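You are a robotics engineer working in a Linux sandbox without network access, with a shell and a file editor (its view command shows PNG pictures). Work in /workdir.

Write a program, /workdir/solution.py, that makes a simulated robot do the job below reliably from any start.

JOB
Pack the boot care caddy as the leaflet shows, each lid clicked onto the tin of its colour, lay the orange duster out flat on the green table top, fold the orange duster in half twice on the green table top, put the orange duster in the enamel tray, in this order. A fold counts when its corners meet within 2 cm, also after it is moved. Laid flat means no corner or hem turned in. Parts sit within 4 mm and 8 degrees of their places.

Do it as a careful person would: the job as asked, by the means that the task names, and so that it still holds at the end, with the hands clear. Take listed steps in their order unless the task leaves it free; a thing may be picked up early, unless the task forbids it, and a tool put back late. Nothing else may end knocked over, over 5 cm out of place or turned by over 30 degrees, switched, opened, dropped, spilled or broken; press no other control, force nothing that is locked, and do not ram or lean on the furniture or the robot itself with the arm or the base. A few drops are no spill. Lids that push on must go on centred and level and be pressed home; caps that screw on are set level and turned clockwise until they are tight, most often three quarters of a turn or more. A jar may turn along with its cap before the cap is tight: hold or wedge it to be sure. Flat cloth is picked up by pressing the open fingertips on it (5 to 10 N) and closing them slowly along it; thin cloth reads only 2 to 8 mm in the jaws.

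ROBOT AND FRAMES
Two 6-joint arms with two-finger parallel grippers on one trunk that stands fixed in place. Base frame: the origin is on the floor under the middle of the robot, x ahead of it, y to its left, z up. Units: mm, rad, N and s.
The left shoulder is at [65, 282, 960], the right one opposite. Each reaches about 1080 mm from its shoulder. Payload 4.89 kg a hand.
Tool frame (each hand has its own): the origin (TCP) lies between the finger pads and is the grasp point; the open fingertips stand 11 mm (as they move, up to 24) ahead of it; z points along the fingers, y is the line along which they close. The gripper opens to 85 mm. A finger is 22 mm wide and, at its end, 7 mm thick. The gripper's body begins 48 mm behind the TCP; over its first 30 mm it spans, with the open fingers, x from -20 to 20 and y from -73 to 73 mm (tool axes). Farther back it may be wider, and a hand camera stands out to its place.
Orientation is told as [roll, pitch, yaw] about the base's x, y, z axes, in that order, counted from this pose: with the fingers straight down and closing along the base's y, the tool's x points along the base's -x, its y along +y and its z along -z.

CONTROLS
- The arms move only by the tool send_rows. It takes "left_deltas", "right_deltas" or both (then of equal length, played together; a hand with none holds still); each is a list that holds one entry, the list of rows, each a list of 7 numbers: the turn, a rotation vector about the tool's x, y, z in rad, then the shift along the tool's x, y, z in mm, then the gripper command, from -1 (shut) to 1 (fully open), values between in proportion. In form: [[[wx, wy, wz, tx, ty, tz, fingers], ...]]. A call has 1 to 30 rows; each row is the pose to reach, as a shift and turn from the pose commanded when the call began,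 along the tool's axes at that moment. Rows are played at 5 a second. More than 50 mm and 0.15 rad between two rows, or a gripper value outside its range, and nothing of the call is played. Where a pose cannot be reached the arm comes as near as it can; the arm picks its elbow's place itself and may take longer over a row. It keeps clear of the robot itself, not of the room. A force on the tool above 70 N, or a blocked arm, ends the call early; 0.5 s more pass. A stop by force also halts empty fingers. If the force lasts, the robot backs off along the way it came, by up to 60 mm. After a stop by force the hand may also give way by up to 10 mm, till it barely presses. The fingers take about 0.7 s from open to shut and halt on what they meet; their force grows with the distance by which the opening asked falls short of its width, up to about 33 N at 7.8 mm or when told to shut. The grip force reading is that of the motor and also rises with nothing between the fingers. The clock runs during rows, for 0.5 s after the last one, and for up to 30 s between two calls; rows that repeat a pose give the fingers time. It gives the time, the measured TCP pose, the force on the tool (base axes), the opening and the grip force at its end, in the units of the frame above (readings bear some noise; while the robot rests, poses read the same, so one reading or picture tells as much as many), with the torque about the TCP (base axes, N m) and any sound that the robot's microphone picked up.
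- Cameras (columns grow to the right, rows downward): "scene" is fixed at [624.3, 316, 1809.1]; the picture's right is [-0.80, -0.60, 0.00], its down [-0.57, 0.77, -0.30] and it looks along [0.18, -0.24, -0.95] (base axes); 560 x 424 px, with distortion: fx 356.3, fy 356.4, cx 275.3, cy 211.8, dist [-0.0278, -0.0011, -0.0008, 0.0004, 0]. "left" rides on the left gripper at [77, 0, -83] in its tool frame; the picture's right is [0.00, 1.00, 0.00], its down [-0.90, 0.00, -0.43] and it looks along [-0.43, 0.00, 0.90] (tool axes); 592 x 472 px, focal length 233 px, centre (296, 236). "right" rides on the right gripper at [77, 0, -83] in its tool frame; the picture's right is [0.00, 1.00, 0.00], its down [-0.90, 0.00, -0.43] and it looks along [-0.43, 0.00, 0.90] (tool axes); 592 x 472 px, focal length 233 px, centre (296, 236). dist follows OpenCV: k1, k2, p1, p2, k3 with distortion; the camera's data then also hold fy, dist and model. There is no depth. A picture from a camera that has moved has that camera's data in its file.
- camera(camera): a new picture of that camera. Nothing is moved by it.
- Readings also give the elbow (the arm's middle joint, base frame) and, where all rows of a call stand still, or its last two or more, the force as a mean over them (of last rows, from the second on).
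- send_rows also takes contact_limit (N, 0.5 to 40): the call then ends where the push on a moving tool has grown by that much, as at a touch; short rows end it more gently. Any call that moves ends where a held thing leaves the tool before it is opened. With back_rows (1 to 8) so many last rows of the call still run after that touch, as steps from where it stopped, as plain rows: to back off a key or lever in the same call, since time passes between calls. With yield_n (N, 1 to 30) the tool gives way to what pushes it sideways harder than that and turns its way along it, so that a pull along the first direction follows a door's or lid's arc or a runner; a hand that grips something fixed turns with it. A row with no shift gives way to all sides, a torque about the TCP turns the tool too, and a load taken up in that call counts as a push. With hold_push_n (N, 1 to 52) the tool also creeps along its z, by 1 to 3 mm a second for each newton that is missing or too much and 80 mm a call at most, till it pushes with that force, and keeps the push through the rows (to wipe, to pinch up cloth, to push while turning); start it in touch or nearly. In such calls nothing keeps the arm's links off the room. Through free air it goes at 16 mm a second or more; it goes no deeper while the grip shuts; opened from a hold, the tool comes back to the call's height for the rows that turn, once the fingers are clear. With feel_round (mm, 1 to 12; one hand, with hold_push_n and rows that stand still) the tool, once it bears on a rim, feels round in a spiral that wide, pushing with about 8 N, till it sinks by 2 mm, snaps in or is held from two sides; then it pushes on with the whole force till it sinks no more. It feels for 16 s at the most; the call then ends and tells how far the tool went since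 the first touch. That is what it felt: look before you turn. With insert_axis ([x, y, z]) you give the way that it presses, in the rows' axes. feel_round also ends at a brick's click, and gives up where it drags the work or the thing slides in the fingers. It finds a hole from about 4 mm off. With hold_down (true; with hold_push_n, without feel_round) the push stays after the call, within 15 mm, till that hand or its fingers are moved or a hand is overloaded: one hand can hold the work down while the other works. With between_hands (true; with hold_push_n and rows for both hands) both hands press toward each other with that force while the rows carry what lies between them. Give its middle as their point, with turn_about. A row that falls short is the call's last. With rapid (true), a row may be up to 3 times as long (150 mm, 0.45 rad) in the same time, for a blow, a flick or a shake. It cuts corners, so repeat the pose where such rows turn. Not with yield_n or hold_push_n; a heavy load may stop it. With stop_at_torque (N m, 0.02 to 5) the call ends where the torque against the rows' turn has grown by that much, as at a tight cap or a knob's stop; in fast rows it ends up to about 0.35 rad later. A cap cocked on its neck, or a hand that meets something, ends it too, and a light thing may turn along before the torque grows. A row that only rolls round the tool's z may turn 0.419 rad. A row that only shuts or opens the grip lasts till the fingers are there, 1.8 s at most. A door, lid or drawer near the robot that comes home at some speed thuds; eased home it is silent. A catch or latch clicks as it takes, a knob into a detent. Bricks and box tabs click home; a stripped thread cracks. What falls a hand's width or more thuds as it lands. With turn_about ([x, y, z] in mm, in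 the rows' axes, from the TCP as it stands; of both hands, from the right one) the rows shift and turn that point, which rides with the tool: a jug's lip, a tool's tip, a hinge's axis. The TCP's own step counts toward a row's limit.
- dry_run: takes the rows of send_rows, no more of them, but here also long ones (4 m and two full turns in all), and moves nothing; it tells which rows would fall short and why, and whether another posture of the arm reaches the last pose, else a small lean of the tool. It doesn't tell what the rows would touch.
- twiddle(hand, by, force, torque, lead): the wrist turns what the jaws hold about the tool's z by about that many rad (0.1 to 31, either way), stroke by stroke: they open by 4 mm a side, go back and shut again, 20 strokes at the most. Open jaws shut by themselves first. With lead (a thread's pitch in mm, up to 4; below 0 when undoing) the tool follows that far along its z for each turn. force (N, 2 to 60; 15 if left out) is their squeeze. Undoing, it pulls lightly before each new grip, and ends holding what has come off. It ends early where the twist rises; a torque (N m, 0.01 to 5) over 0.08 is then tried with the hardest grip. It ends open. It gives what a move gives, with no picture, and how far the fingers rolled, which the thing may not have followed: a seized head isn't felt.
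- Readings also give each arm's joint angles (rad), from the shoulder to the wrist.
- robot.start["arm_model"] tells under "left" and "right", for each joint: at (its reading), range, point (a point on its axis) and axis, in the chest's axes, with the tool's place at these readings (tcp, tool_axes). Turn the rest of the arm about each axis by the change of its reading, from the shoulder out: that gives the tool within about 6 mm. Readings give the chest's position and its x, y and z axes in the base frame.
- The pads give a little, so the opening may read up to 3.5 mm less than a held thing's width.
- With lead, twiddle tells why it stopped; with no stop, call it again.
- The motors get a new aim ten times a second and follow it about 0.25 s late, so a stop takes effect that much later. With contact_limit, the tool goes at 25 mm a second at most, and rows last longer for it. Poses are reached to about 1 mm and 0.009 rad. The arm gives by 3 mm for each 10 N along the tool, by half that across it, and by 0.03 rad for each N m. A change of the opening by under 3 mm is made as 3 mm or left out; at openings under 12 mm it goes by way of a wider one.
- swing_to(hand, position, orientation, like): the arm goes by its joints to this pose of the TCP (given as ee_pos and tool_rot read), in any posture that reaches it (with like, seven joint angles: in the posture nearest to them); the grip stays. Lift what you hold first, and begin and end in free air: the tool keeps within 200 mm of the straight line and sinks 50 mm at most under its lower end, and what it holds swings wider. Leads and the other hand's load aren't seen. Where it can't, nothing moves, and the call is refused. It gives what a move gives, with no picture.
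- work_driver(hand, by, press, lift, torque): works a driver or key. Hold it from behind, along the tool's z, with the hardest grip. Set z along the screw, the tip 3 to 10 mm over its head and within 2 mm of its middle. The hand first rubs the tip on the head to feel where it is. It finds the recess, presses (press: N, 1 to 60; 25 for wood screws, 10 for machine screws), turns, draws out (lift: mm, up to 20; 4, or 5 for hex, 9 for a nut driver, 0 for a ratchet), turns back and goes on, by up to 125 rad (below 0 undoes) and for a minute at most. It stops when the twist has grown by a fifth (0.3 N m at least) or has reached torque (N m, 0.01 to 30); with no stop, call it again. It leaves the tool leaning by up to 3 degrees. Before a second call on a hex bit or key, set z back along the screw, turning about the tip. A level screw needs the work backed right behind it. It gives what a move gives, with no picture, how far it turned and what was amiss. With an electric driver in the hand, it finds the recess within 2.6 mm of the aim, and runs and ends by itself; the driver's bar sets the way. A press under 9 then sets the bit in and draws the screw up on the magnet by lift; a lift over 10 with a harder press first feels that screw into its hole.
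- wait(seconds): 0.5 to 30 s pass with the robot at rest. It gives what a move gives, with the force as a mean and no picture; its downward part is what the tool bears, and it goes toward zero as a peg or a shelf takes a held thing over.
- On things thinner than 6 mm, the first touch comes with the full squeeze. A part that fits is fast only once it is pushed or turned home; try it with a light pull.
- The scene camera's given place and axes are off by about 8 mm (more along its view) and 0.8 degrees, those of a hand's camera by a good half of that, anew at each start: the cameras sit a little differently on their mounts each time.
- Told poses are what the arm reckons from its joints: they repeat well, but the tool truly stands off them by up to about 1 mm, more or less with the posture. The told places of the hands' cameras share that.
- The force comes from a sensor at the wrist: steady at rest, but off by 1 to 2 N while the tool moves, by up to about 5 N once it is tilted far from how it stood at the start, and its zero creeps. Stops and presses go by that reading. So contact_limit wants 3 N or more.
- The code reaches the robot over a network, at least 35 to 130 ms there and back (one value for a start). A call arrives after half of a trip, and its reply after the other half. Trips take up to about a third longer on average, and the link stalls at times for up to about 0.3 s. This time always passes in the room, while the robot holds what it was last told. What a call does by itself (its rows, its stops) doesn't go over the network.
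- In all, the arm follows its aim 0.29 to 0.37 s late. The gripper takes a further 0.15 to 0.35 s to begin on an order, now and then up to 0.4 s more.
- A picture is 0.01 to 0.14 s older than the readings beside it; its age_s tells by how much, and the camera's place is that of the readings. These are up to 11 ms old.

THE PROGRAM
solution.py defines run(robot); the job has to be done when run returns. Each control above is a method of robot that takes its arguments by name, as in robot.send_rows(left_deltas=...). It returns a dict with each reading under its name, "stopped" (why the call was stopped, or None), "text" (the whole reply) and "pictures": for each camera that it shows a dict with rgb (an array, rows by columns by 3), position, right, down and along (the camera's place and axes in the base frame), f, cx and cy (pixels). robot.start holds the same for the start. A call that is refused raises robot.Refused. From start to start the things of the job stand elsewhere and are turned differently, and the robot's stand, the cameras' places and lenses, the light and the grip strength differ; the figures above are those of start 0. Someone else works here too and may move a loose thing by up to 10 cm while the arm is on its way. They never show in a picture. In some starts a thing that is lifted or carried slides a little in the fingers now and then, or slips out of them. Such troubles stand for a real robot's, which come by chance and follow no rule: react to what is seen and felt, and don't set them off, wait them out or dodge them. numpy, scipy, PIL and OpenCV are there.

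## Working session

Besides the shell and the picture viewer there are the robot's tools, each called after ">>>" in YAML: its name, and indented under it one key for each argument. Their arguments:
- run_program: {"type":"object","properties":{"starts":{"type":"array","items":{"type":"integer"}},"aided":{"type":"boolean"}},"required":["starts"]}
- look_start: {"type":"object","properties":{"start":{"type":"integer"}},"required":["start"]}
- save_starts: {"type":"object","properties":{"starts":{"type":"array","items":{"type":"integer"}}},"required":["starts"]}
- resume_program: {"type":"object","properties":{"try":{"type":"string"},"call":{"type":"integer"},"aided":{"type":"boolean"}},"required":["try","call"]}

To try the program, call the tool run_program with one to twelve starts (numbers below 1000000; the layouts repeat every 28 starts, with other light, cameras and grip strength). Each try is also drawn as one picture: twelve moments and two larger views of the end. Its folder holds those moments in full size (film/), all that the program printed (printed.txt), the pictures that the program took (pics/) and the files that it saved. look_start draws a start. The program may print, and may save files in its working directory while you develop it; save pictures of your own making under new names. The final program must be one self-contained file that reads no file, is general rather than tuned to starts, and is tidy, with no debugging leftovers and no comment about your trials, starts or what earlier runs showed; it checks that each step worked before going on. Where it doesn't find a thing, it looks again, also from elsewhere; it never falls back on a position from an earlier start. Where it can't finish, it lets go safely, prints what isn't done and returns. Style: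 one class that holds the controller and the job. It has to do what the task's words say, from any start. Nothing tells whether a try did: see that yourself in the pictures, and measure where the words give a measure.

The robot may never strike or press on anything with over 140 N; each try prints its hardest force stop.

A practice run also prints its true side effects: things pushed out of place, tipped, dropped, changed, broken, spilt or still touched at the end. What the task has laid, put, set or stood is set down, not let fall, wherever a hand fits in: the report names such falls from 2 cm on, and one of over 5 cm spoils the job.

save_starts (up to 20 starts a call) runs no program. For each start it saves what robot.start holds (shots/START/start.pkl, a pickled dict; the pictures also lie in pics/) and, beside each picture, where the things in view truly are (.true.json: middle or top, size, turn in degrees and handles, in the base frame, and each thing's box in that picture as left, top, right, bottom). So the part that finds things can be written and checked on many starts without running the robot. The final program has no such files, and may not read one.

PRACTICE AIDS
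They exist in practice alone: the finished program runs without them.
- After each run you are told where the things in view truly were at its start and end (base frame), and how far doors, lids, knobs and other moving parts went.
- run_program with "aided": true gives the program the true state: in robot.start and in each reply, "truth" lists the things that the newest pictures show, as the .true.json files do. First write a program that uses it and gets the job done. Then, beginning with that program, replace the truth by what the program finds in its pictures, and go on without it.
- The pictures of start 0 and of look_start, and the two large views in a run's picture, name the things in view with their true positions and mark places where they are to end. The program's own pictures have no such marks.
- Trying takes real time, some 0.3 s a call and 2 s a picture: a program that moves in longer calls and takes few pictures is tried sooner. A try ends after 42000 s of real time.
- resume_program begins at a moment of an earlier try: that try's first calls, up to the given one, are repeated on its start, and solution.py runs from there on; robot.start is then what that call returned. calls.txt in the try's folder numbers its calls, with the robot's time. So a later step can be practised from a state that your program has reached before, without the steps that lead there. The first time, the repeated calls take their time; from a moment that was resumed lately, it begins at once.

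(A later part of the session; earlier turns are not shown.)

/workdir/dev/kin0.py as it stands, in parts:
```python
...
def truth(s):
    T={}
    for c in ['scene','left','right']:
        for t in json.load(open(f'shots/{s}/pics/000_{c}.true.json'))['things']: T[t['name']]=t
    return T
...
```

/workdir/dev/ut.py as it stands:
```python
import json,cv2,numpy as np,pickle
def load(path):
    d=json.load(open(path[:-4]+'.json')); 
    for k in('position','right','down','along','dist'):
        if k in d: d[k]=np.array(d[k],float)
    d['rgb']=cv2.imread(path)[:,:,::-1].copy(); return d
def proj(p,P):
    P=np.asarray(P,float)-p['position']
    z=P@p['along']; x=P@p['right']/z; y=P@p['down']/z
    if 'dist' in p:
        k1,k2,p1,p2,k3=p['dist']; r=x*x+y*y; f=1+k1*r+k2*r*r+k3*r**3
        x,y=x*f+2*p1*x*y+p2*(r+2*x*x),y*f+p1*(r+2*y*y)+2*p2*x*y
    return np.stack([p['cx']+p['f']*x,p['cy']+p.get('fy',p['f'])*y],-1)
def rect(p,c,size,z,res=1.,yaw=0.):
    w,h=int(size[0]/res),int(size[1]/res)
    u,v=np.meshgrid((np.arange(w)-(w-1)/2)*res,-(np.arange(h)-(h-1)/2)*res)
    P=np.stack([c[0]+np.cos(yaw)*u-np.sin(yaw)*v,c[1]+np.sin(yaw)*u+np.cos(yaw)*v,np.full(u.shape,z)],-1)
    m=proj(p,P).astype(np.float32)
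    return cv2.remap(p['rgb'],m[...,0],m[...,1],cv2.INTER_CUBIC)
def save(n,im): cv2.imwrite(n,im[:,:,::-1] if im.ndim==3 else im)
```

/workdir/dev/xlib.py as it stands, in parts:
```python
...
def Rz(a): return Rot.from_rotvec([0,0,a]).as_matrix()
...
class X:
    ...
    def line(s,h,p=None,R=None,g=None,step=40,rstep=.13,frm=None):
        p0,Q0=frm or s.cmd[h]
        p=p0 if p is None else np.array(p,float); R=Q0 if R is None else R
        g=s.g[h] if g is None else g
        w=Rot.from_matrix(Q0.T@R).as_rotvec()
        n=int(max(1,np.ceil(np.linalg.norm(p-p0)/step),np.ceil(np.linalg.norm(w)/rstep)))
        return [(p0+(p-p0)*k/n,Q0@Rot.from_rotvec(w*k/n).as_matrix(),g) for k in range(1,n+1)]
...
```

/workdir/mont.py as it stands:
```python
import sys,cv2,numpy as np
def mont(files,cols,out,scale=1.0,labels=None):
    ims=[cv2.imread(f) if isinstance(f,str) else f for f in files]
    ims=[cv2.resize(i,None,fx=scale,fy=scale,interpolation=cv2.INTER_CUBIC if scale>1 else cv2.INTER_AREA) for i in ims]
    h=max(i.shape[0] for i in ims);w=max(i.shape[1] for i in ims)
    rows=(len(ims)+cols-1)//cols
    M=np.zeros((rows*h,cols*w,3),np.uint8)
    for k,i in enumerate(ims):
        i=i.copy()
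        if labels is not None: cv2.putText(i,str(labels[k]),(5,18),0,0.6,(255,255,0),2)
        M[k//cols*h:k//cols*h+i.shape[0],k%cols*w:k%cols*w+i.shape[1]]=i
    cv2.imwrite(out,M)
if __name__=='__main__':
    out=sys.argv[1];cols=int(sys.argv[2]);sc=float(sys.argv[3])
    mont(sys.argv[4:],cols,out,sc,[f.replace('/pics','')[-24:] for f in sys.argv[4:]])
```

View /workdir/v/a.png

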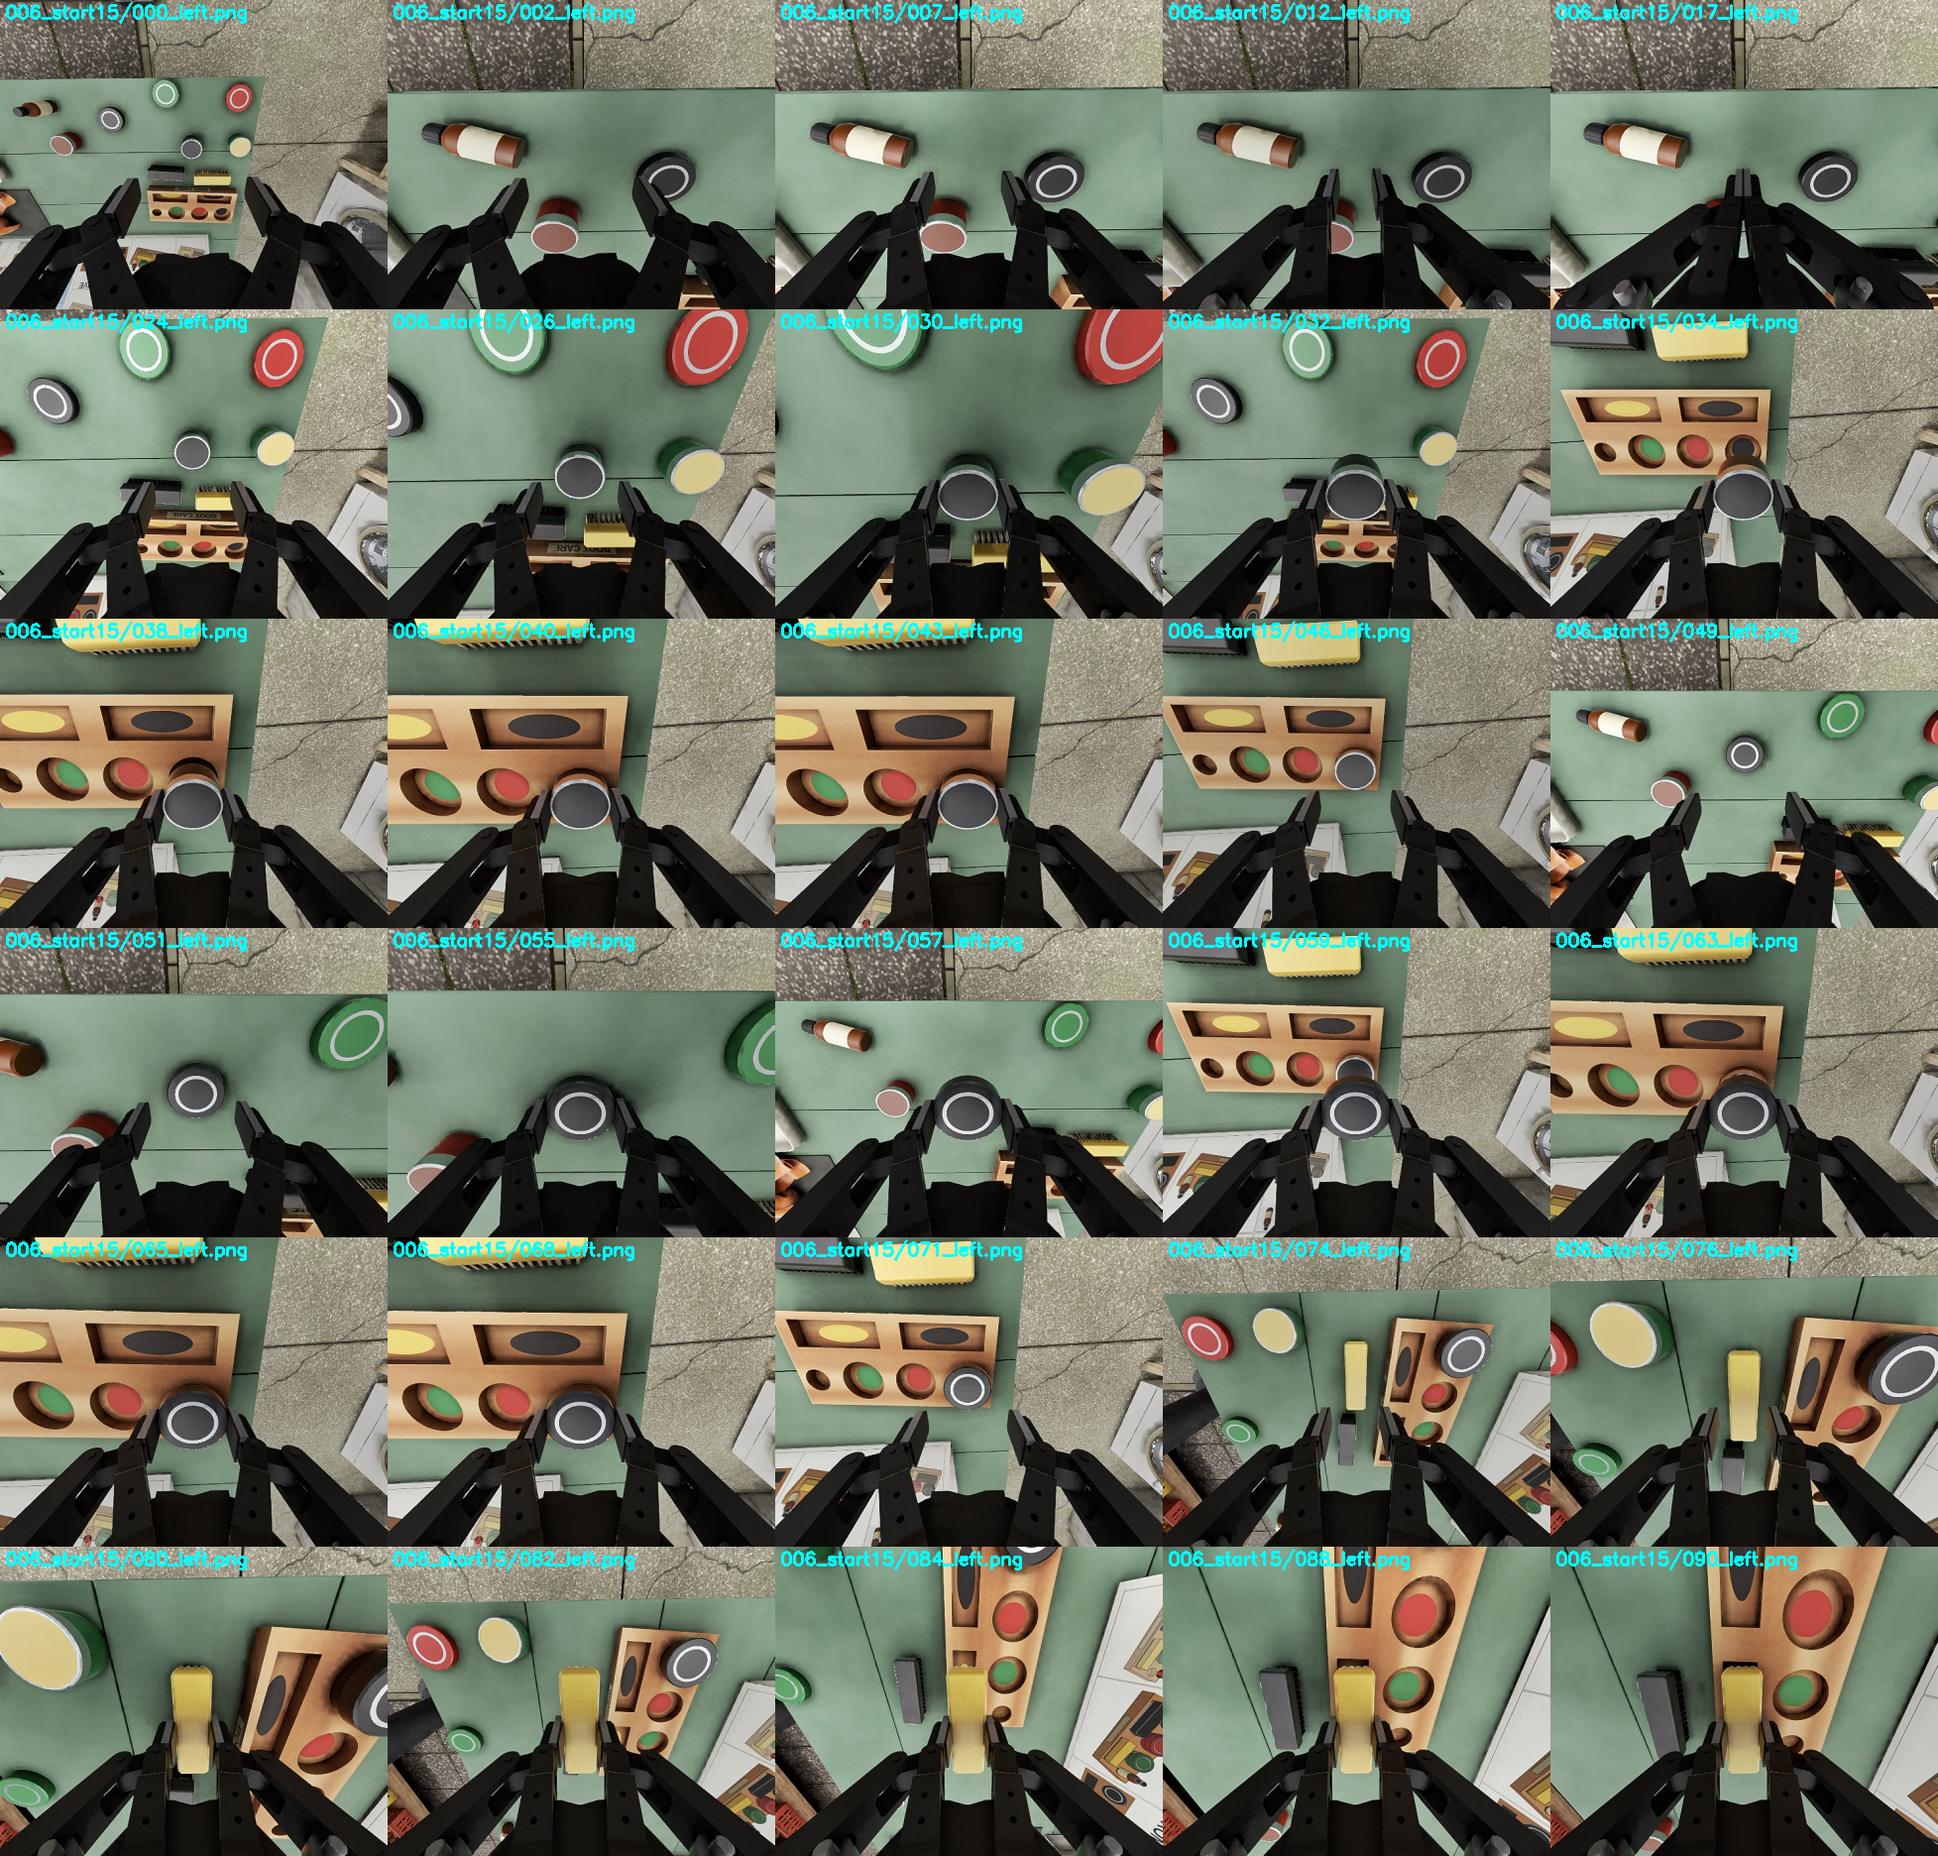

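```bash
cd /workdir; cat > dev/stat.py <<'E'
import sys; sys.path.insert(0,'dev'); sys.path.insert(0,'.')
from ut import *
from kin0 import truth,Rz
import collections
S=collections.defaultdict(list)
def table(p):
    im=p['rgb'][::3,::3].reshape(-1,3).astype(float)+8
    L=np.log(im); a=L[:,0]-L[:,1]; b=L[:,2]-L[:,1]
    g=(a+b<-0.2)&(a<-0.06)&(b<0.03)&(im[:,1]>50)
    return np.median(im[g],0)
for s in list(range(28))+[28,44,1012]:
    T=truth(s)
    for c in('left','right','scene'):
        p=load(f'shots/{s}/pics/000_{c}.png'); t=table(p)
        S['TABLE'+c].append([np.log(t[0]/t[1]),np.log(t[2]/t[1]),t[1]/100])
        vis={x['name'] for x in json.load(open(f'shots/{s}/pics/000_{c}.true.json'))['things']}
        def samp(n,P):
            u=proj(p,P)
            if not(3<u[0]<p['rgb'].shape[1]-3 and 3<u[1]<(270 if c!='scene' else 420)): return
            v=p['rgb'][int(u[1])-1:int(u[1])+2,int(u[0])-1:int(u[0])+2].reshape(-1,3).mean(0)+8
            L=np.log(v/t); S[n].append([L[0]-L[1],L[2]-L[1],L[1]])
        for n,x in T.items():
            if n not in vis: continue
            if 'foot_top_z' in x and c!='scene' and 'caddy' not in n and 'bottle' not in n: samp(n,[*x['centre'][:2],x['foot_top_z'][1] if 'tray' not in n else 744])
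            if 'caddy' in n: samp(n,np.array([*x['centre'][:2],766])+Rz(np.radians(x['yaw']))@[0,-20,0])
            if 'duster' in n: samp(n,np.array(x['centre'])+[0,0,10])
np.set_printoptions(precision=2,suppress=True,linewidth=200)
for n,v in S.items():
    v=np.array(v); print(f'{n:22}',len(v),*[np.percentile(v[:,k],[0,10,50,90,100]) for k in range(3)])
E
mv dev/stat.py dev/colstat.py; python3 dev/colstat.py
python3 - <<'E'
import sys; sys.path.insert(0,'dev'); sys.path.insert(0,'.')
from ut import *
from mont import mont
P='runs/006_start15/pics/'
ims=[cv2.imread(P+n+'_left.png') for n in('002','007','012','017')]
ims=[(255*(i/255.)**0.55).astype(np.uint8)[230:] for i in ims]
a=[cv2.imread(P+n+'_left.png')[130:390,170:430] for n in('034','059','084','076')]
mont(ims,2,'v/a.png',1.6); mont(a,2,'v/b.png',3.2)
E
```

```text
TABLEleft              31 [-0.21 -0.2  -0.16 -0.12 -0.11] [-0.17 -0.16 -0.12 -0.07 -0.06] [1.4  1.61 1.77 2.04 2.12]
black polish tin       23 [0.13 0.15 0.17 0.19 0.19] [0.1  0.12 0.14 0.16 0.17] [-1.24 -1.07 -0.66 -0.38 -0.31]
green polish tin       26 [0.11 0.15 0.21 0.24 0.25] [-0.18 -0.17 -0.14 -0.04  0.02] [0.21 0.23 0.28 0.32 0.33]
black tin lid          50 [0.12 0.14 0.15 0.17 0.18] [0.11 0.14 0.16 0.18 0.22] [-1.32 -0.97 -0.39 -0.18 -0.07]
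red tin lid            31 [0.47 0.6  0.91 1.   1.02] [0.04 0.05 0.07 0.1  0.11] [-0.7  -0.61 -0.55 -0.2   0.02]
green tin lid          38 [-0.38 -0.34 -0.21 -0.08 -0.05] [-0.3  -0.26 -0.16 -0.06 -0.03] [-0.17 -0.04  0.05  0.14  0.15]
TABLEright             31 [-0.23 -0.18 -0.15 -0.11 -0.08] [-0.18 -0.15 -0.11 -0.08 -0.05] [1.51 1.65 1.87 1.97 2.18]
enamel tray            30 [0.08 0.14 0.16 0.18 0.22] [0.06 0.07 0.1  0.12 0.17] [0.19 0.28 0.32 0.35 0.39]
TABLEscene             31 [-0.28 -0.22 -0.18 -0.13 -0.09] [-0.4  -0.19 -0.14 -0.08 -0.04] [1.15 1.36 1.53 1.69 1.73]
boot care caddy        34 [0.39 0.44 0.53 0.61 0.76] [-0.39 -0.25 -0.22 -0.18 -0.12] [-1.12 -0.68 -0.08  0.02  0.21]
orange duster          31 [-0.14  0.52  0.7   0.96  1.02] [-0.66 -0.46 -0.25 -0.11  0.33] [-1.53 -1.38 -0.44 -0.06 -0.02]
red polish tin         23 [0.31 0.35 0.45 0.73 0.75] [-0.15 -0.13  0.04  0.07  0.07] [-0.82 -0.78 -0.35 -0.13 -0.05]
yellow shoe brush      9 [0.14 0.19 0.22 0.26 0.27] [-0.37 -0.37 -0.3  -0.21 -0.15] [0.21 0.22 0.25 0.31 0.34]
black shoe brush       20 [0.04 0.14 0.17 0.19 0.2 ] [0.02 0.11 0.14 0.17 0.18] [-0.85 -0.73 -0.38 -0.23 -0.14]
```

View /workdir/v/a.png

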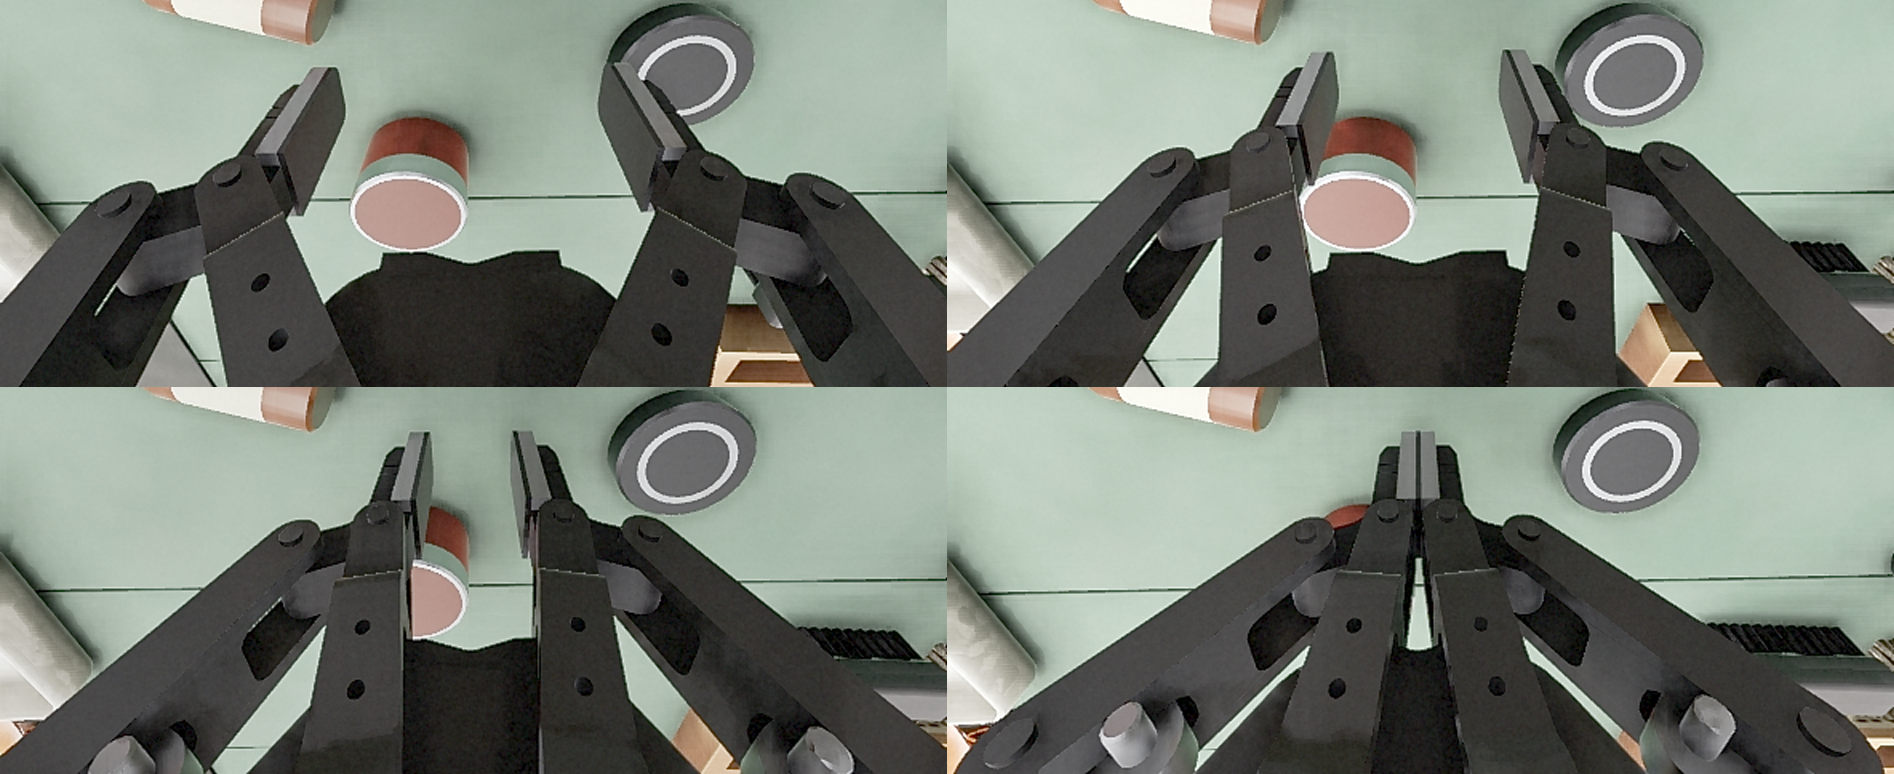

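View /workdir/v/b.png

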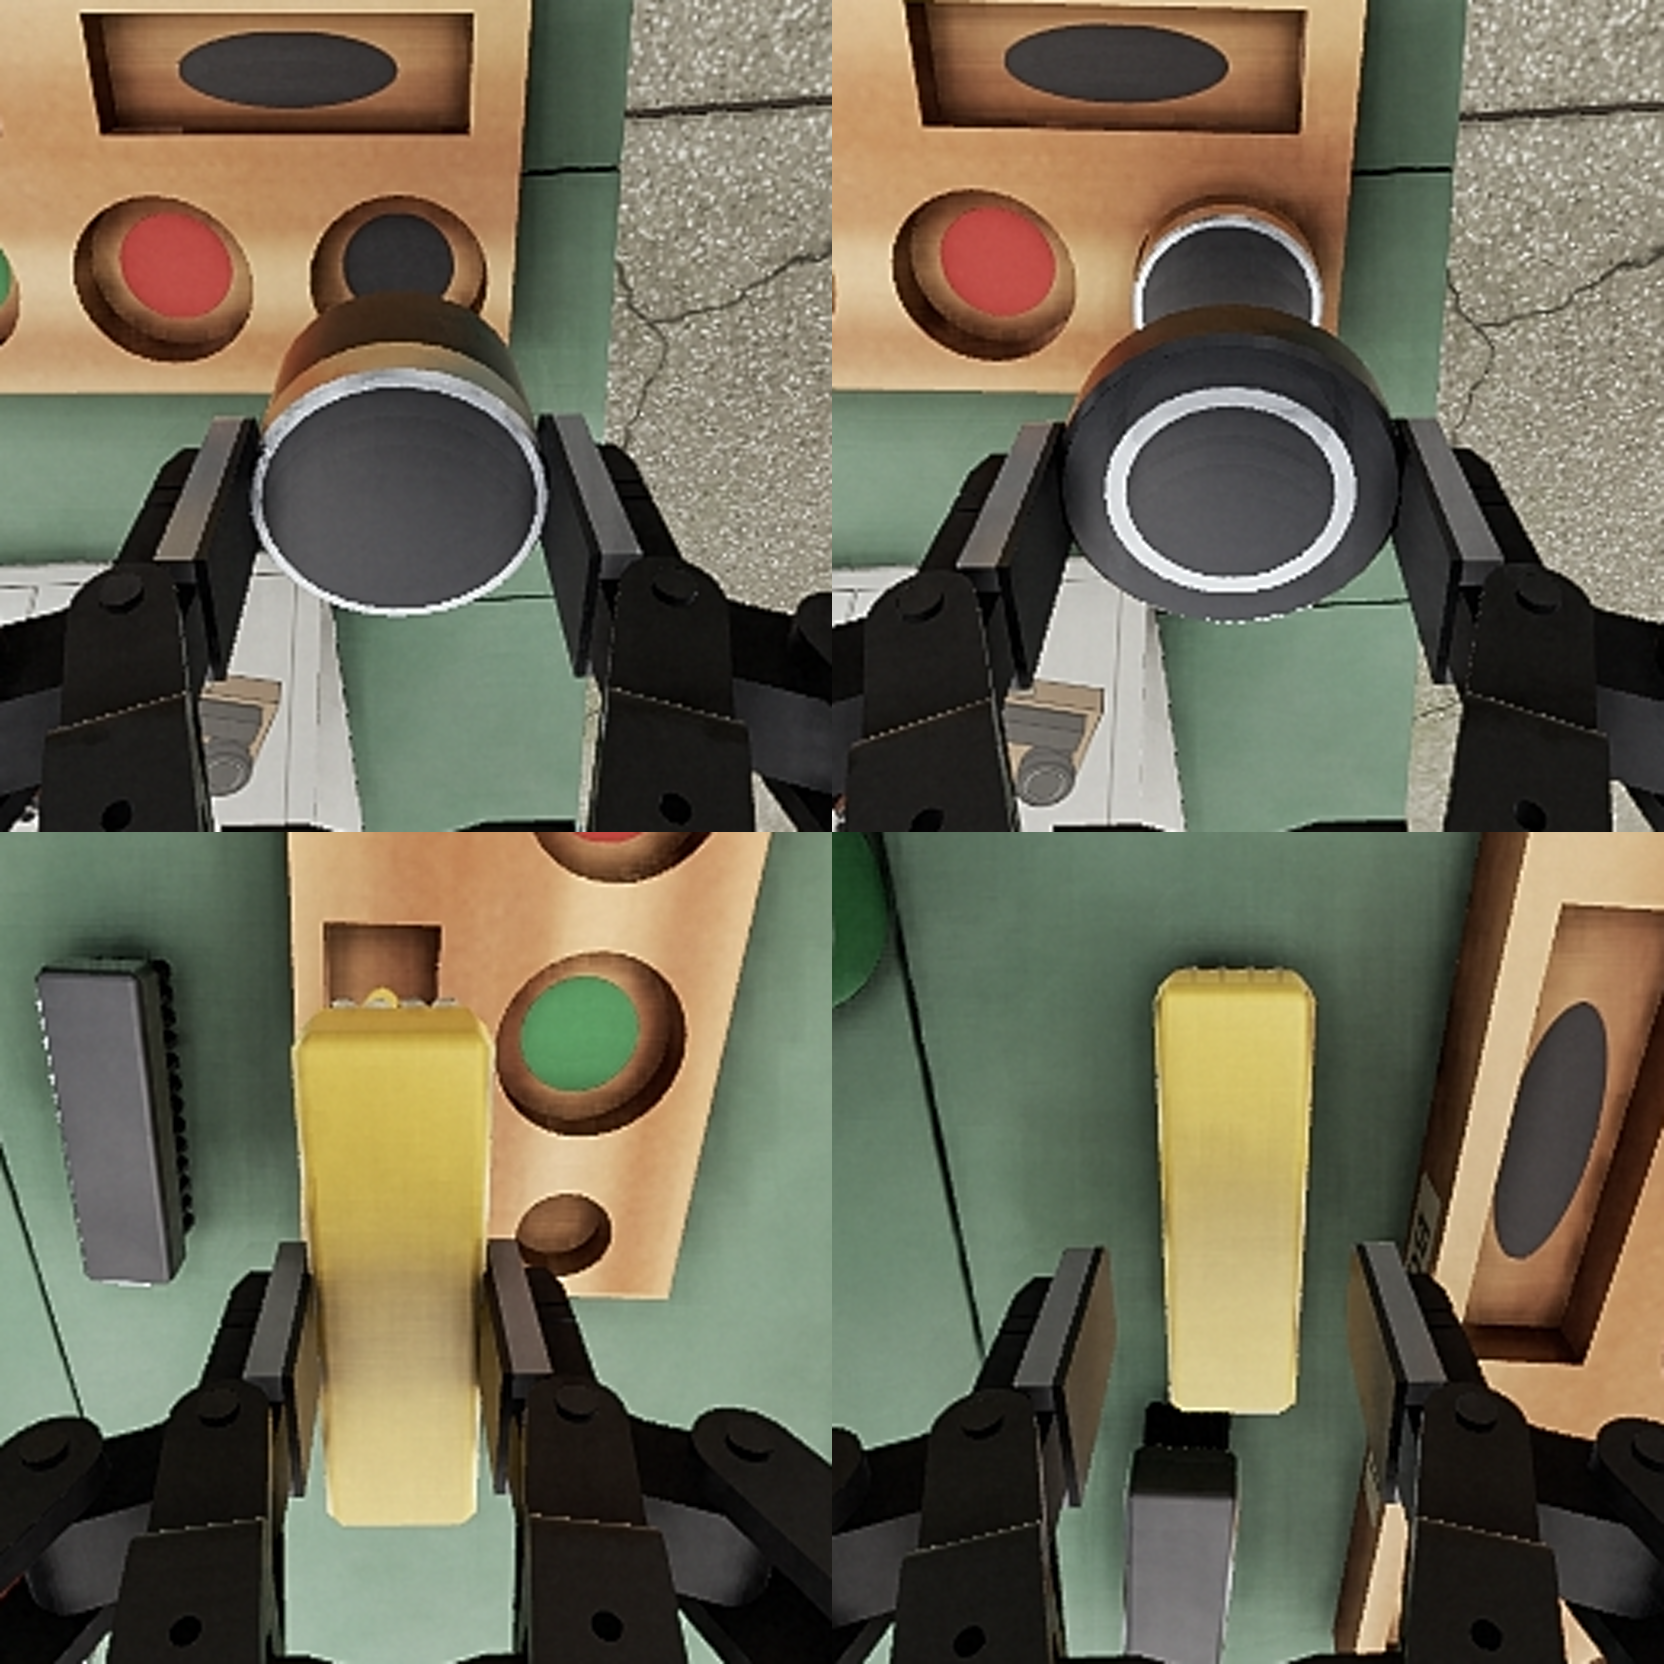

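```bash
cd /workdir; python3 - <<'E'
import sys; sys.path.insert(0,'dev'); sys.path.insert(0,'.')
from ut import *
from mont import mont
P='runs/006_start15/pics/'
def grid(im,res):
    h,w=im.shape[:2]
    for k in range(-100,101,5):
        cv2.line(im,(int(w/2+k/res),0),(int(w/2+k/res),8 if k%10 else 20),(0,255,255),1)
        cv2.line(im,(0,int(h/2+k/res)),(8 if k%10 else 20,int(h/2+k/res)),(0,255,255),1)
    return im[:,:,::-1]
a=grid(rect(load(P+'012_left.png'),[631,-70],(110,80),754,0.125,np.radians(-107)),.125)
b=grid(rect(load(P+'051_left.png'),[676,108],(110,80),752,0.125),.125)
c=grid(rect(load(P+'026_left.png'),[742,292],(110,80),774,0.125),.125)
d=grid(rect(load(P+'074_left.png'),[832,344],(110,80),774,0.125,np.radians(-91)),.125)
e=cv2.resize(cv2.imread('runs/003_start0/pics/016_left.png')[130:290,40:260],None,fx=4,fy=4,interpolation=cv2.INTER_CUBIC)
f=cv2.resize(cv2.imread('runs/003_start0/pics/014_left.png')[190:350,0:220],None,fx=4,fy=4,interpolation=cv2.INTER_CUBIC)
mont([a,b,c,d,e,f],2,'v/a.png')
E
```

```text
(no output)
```

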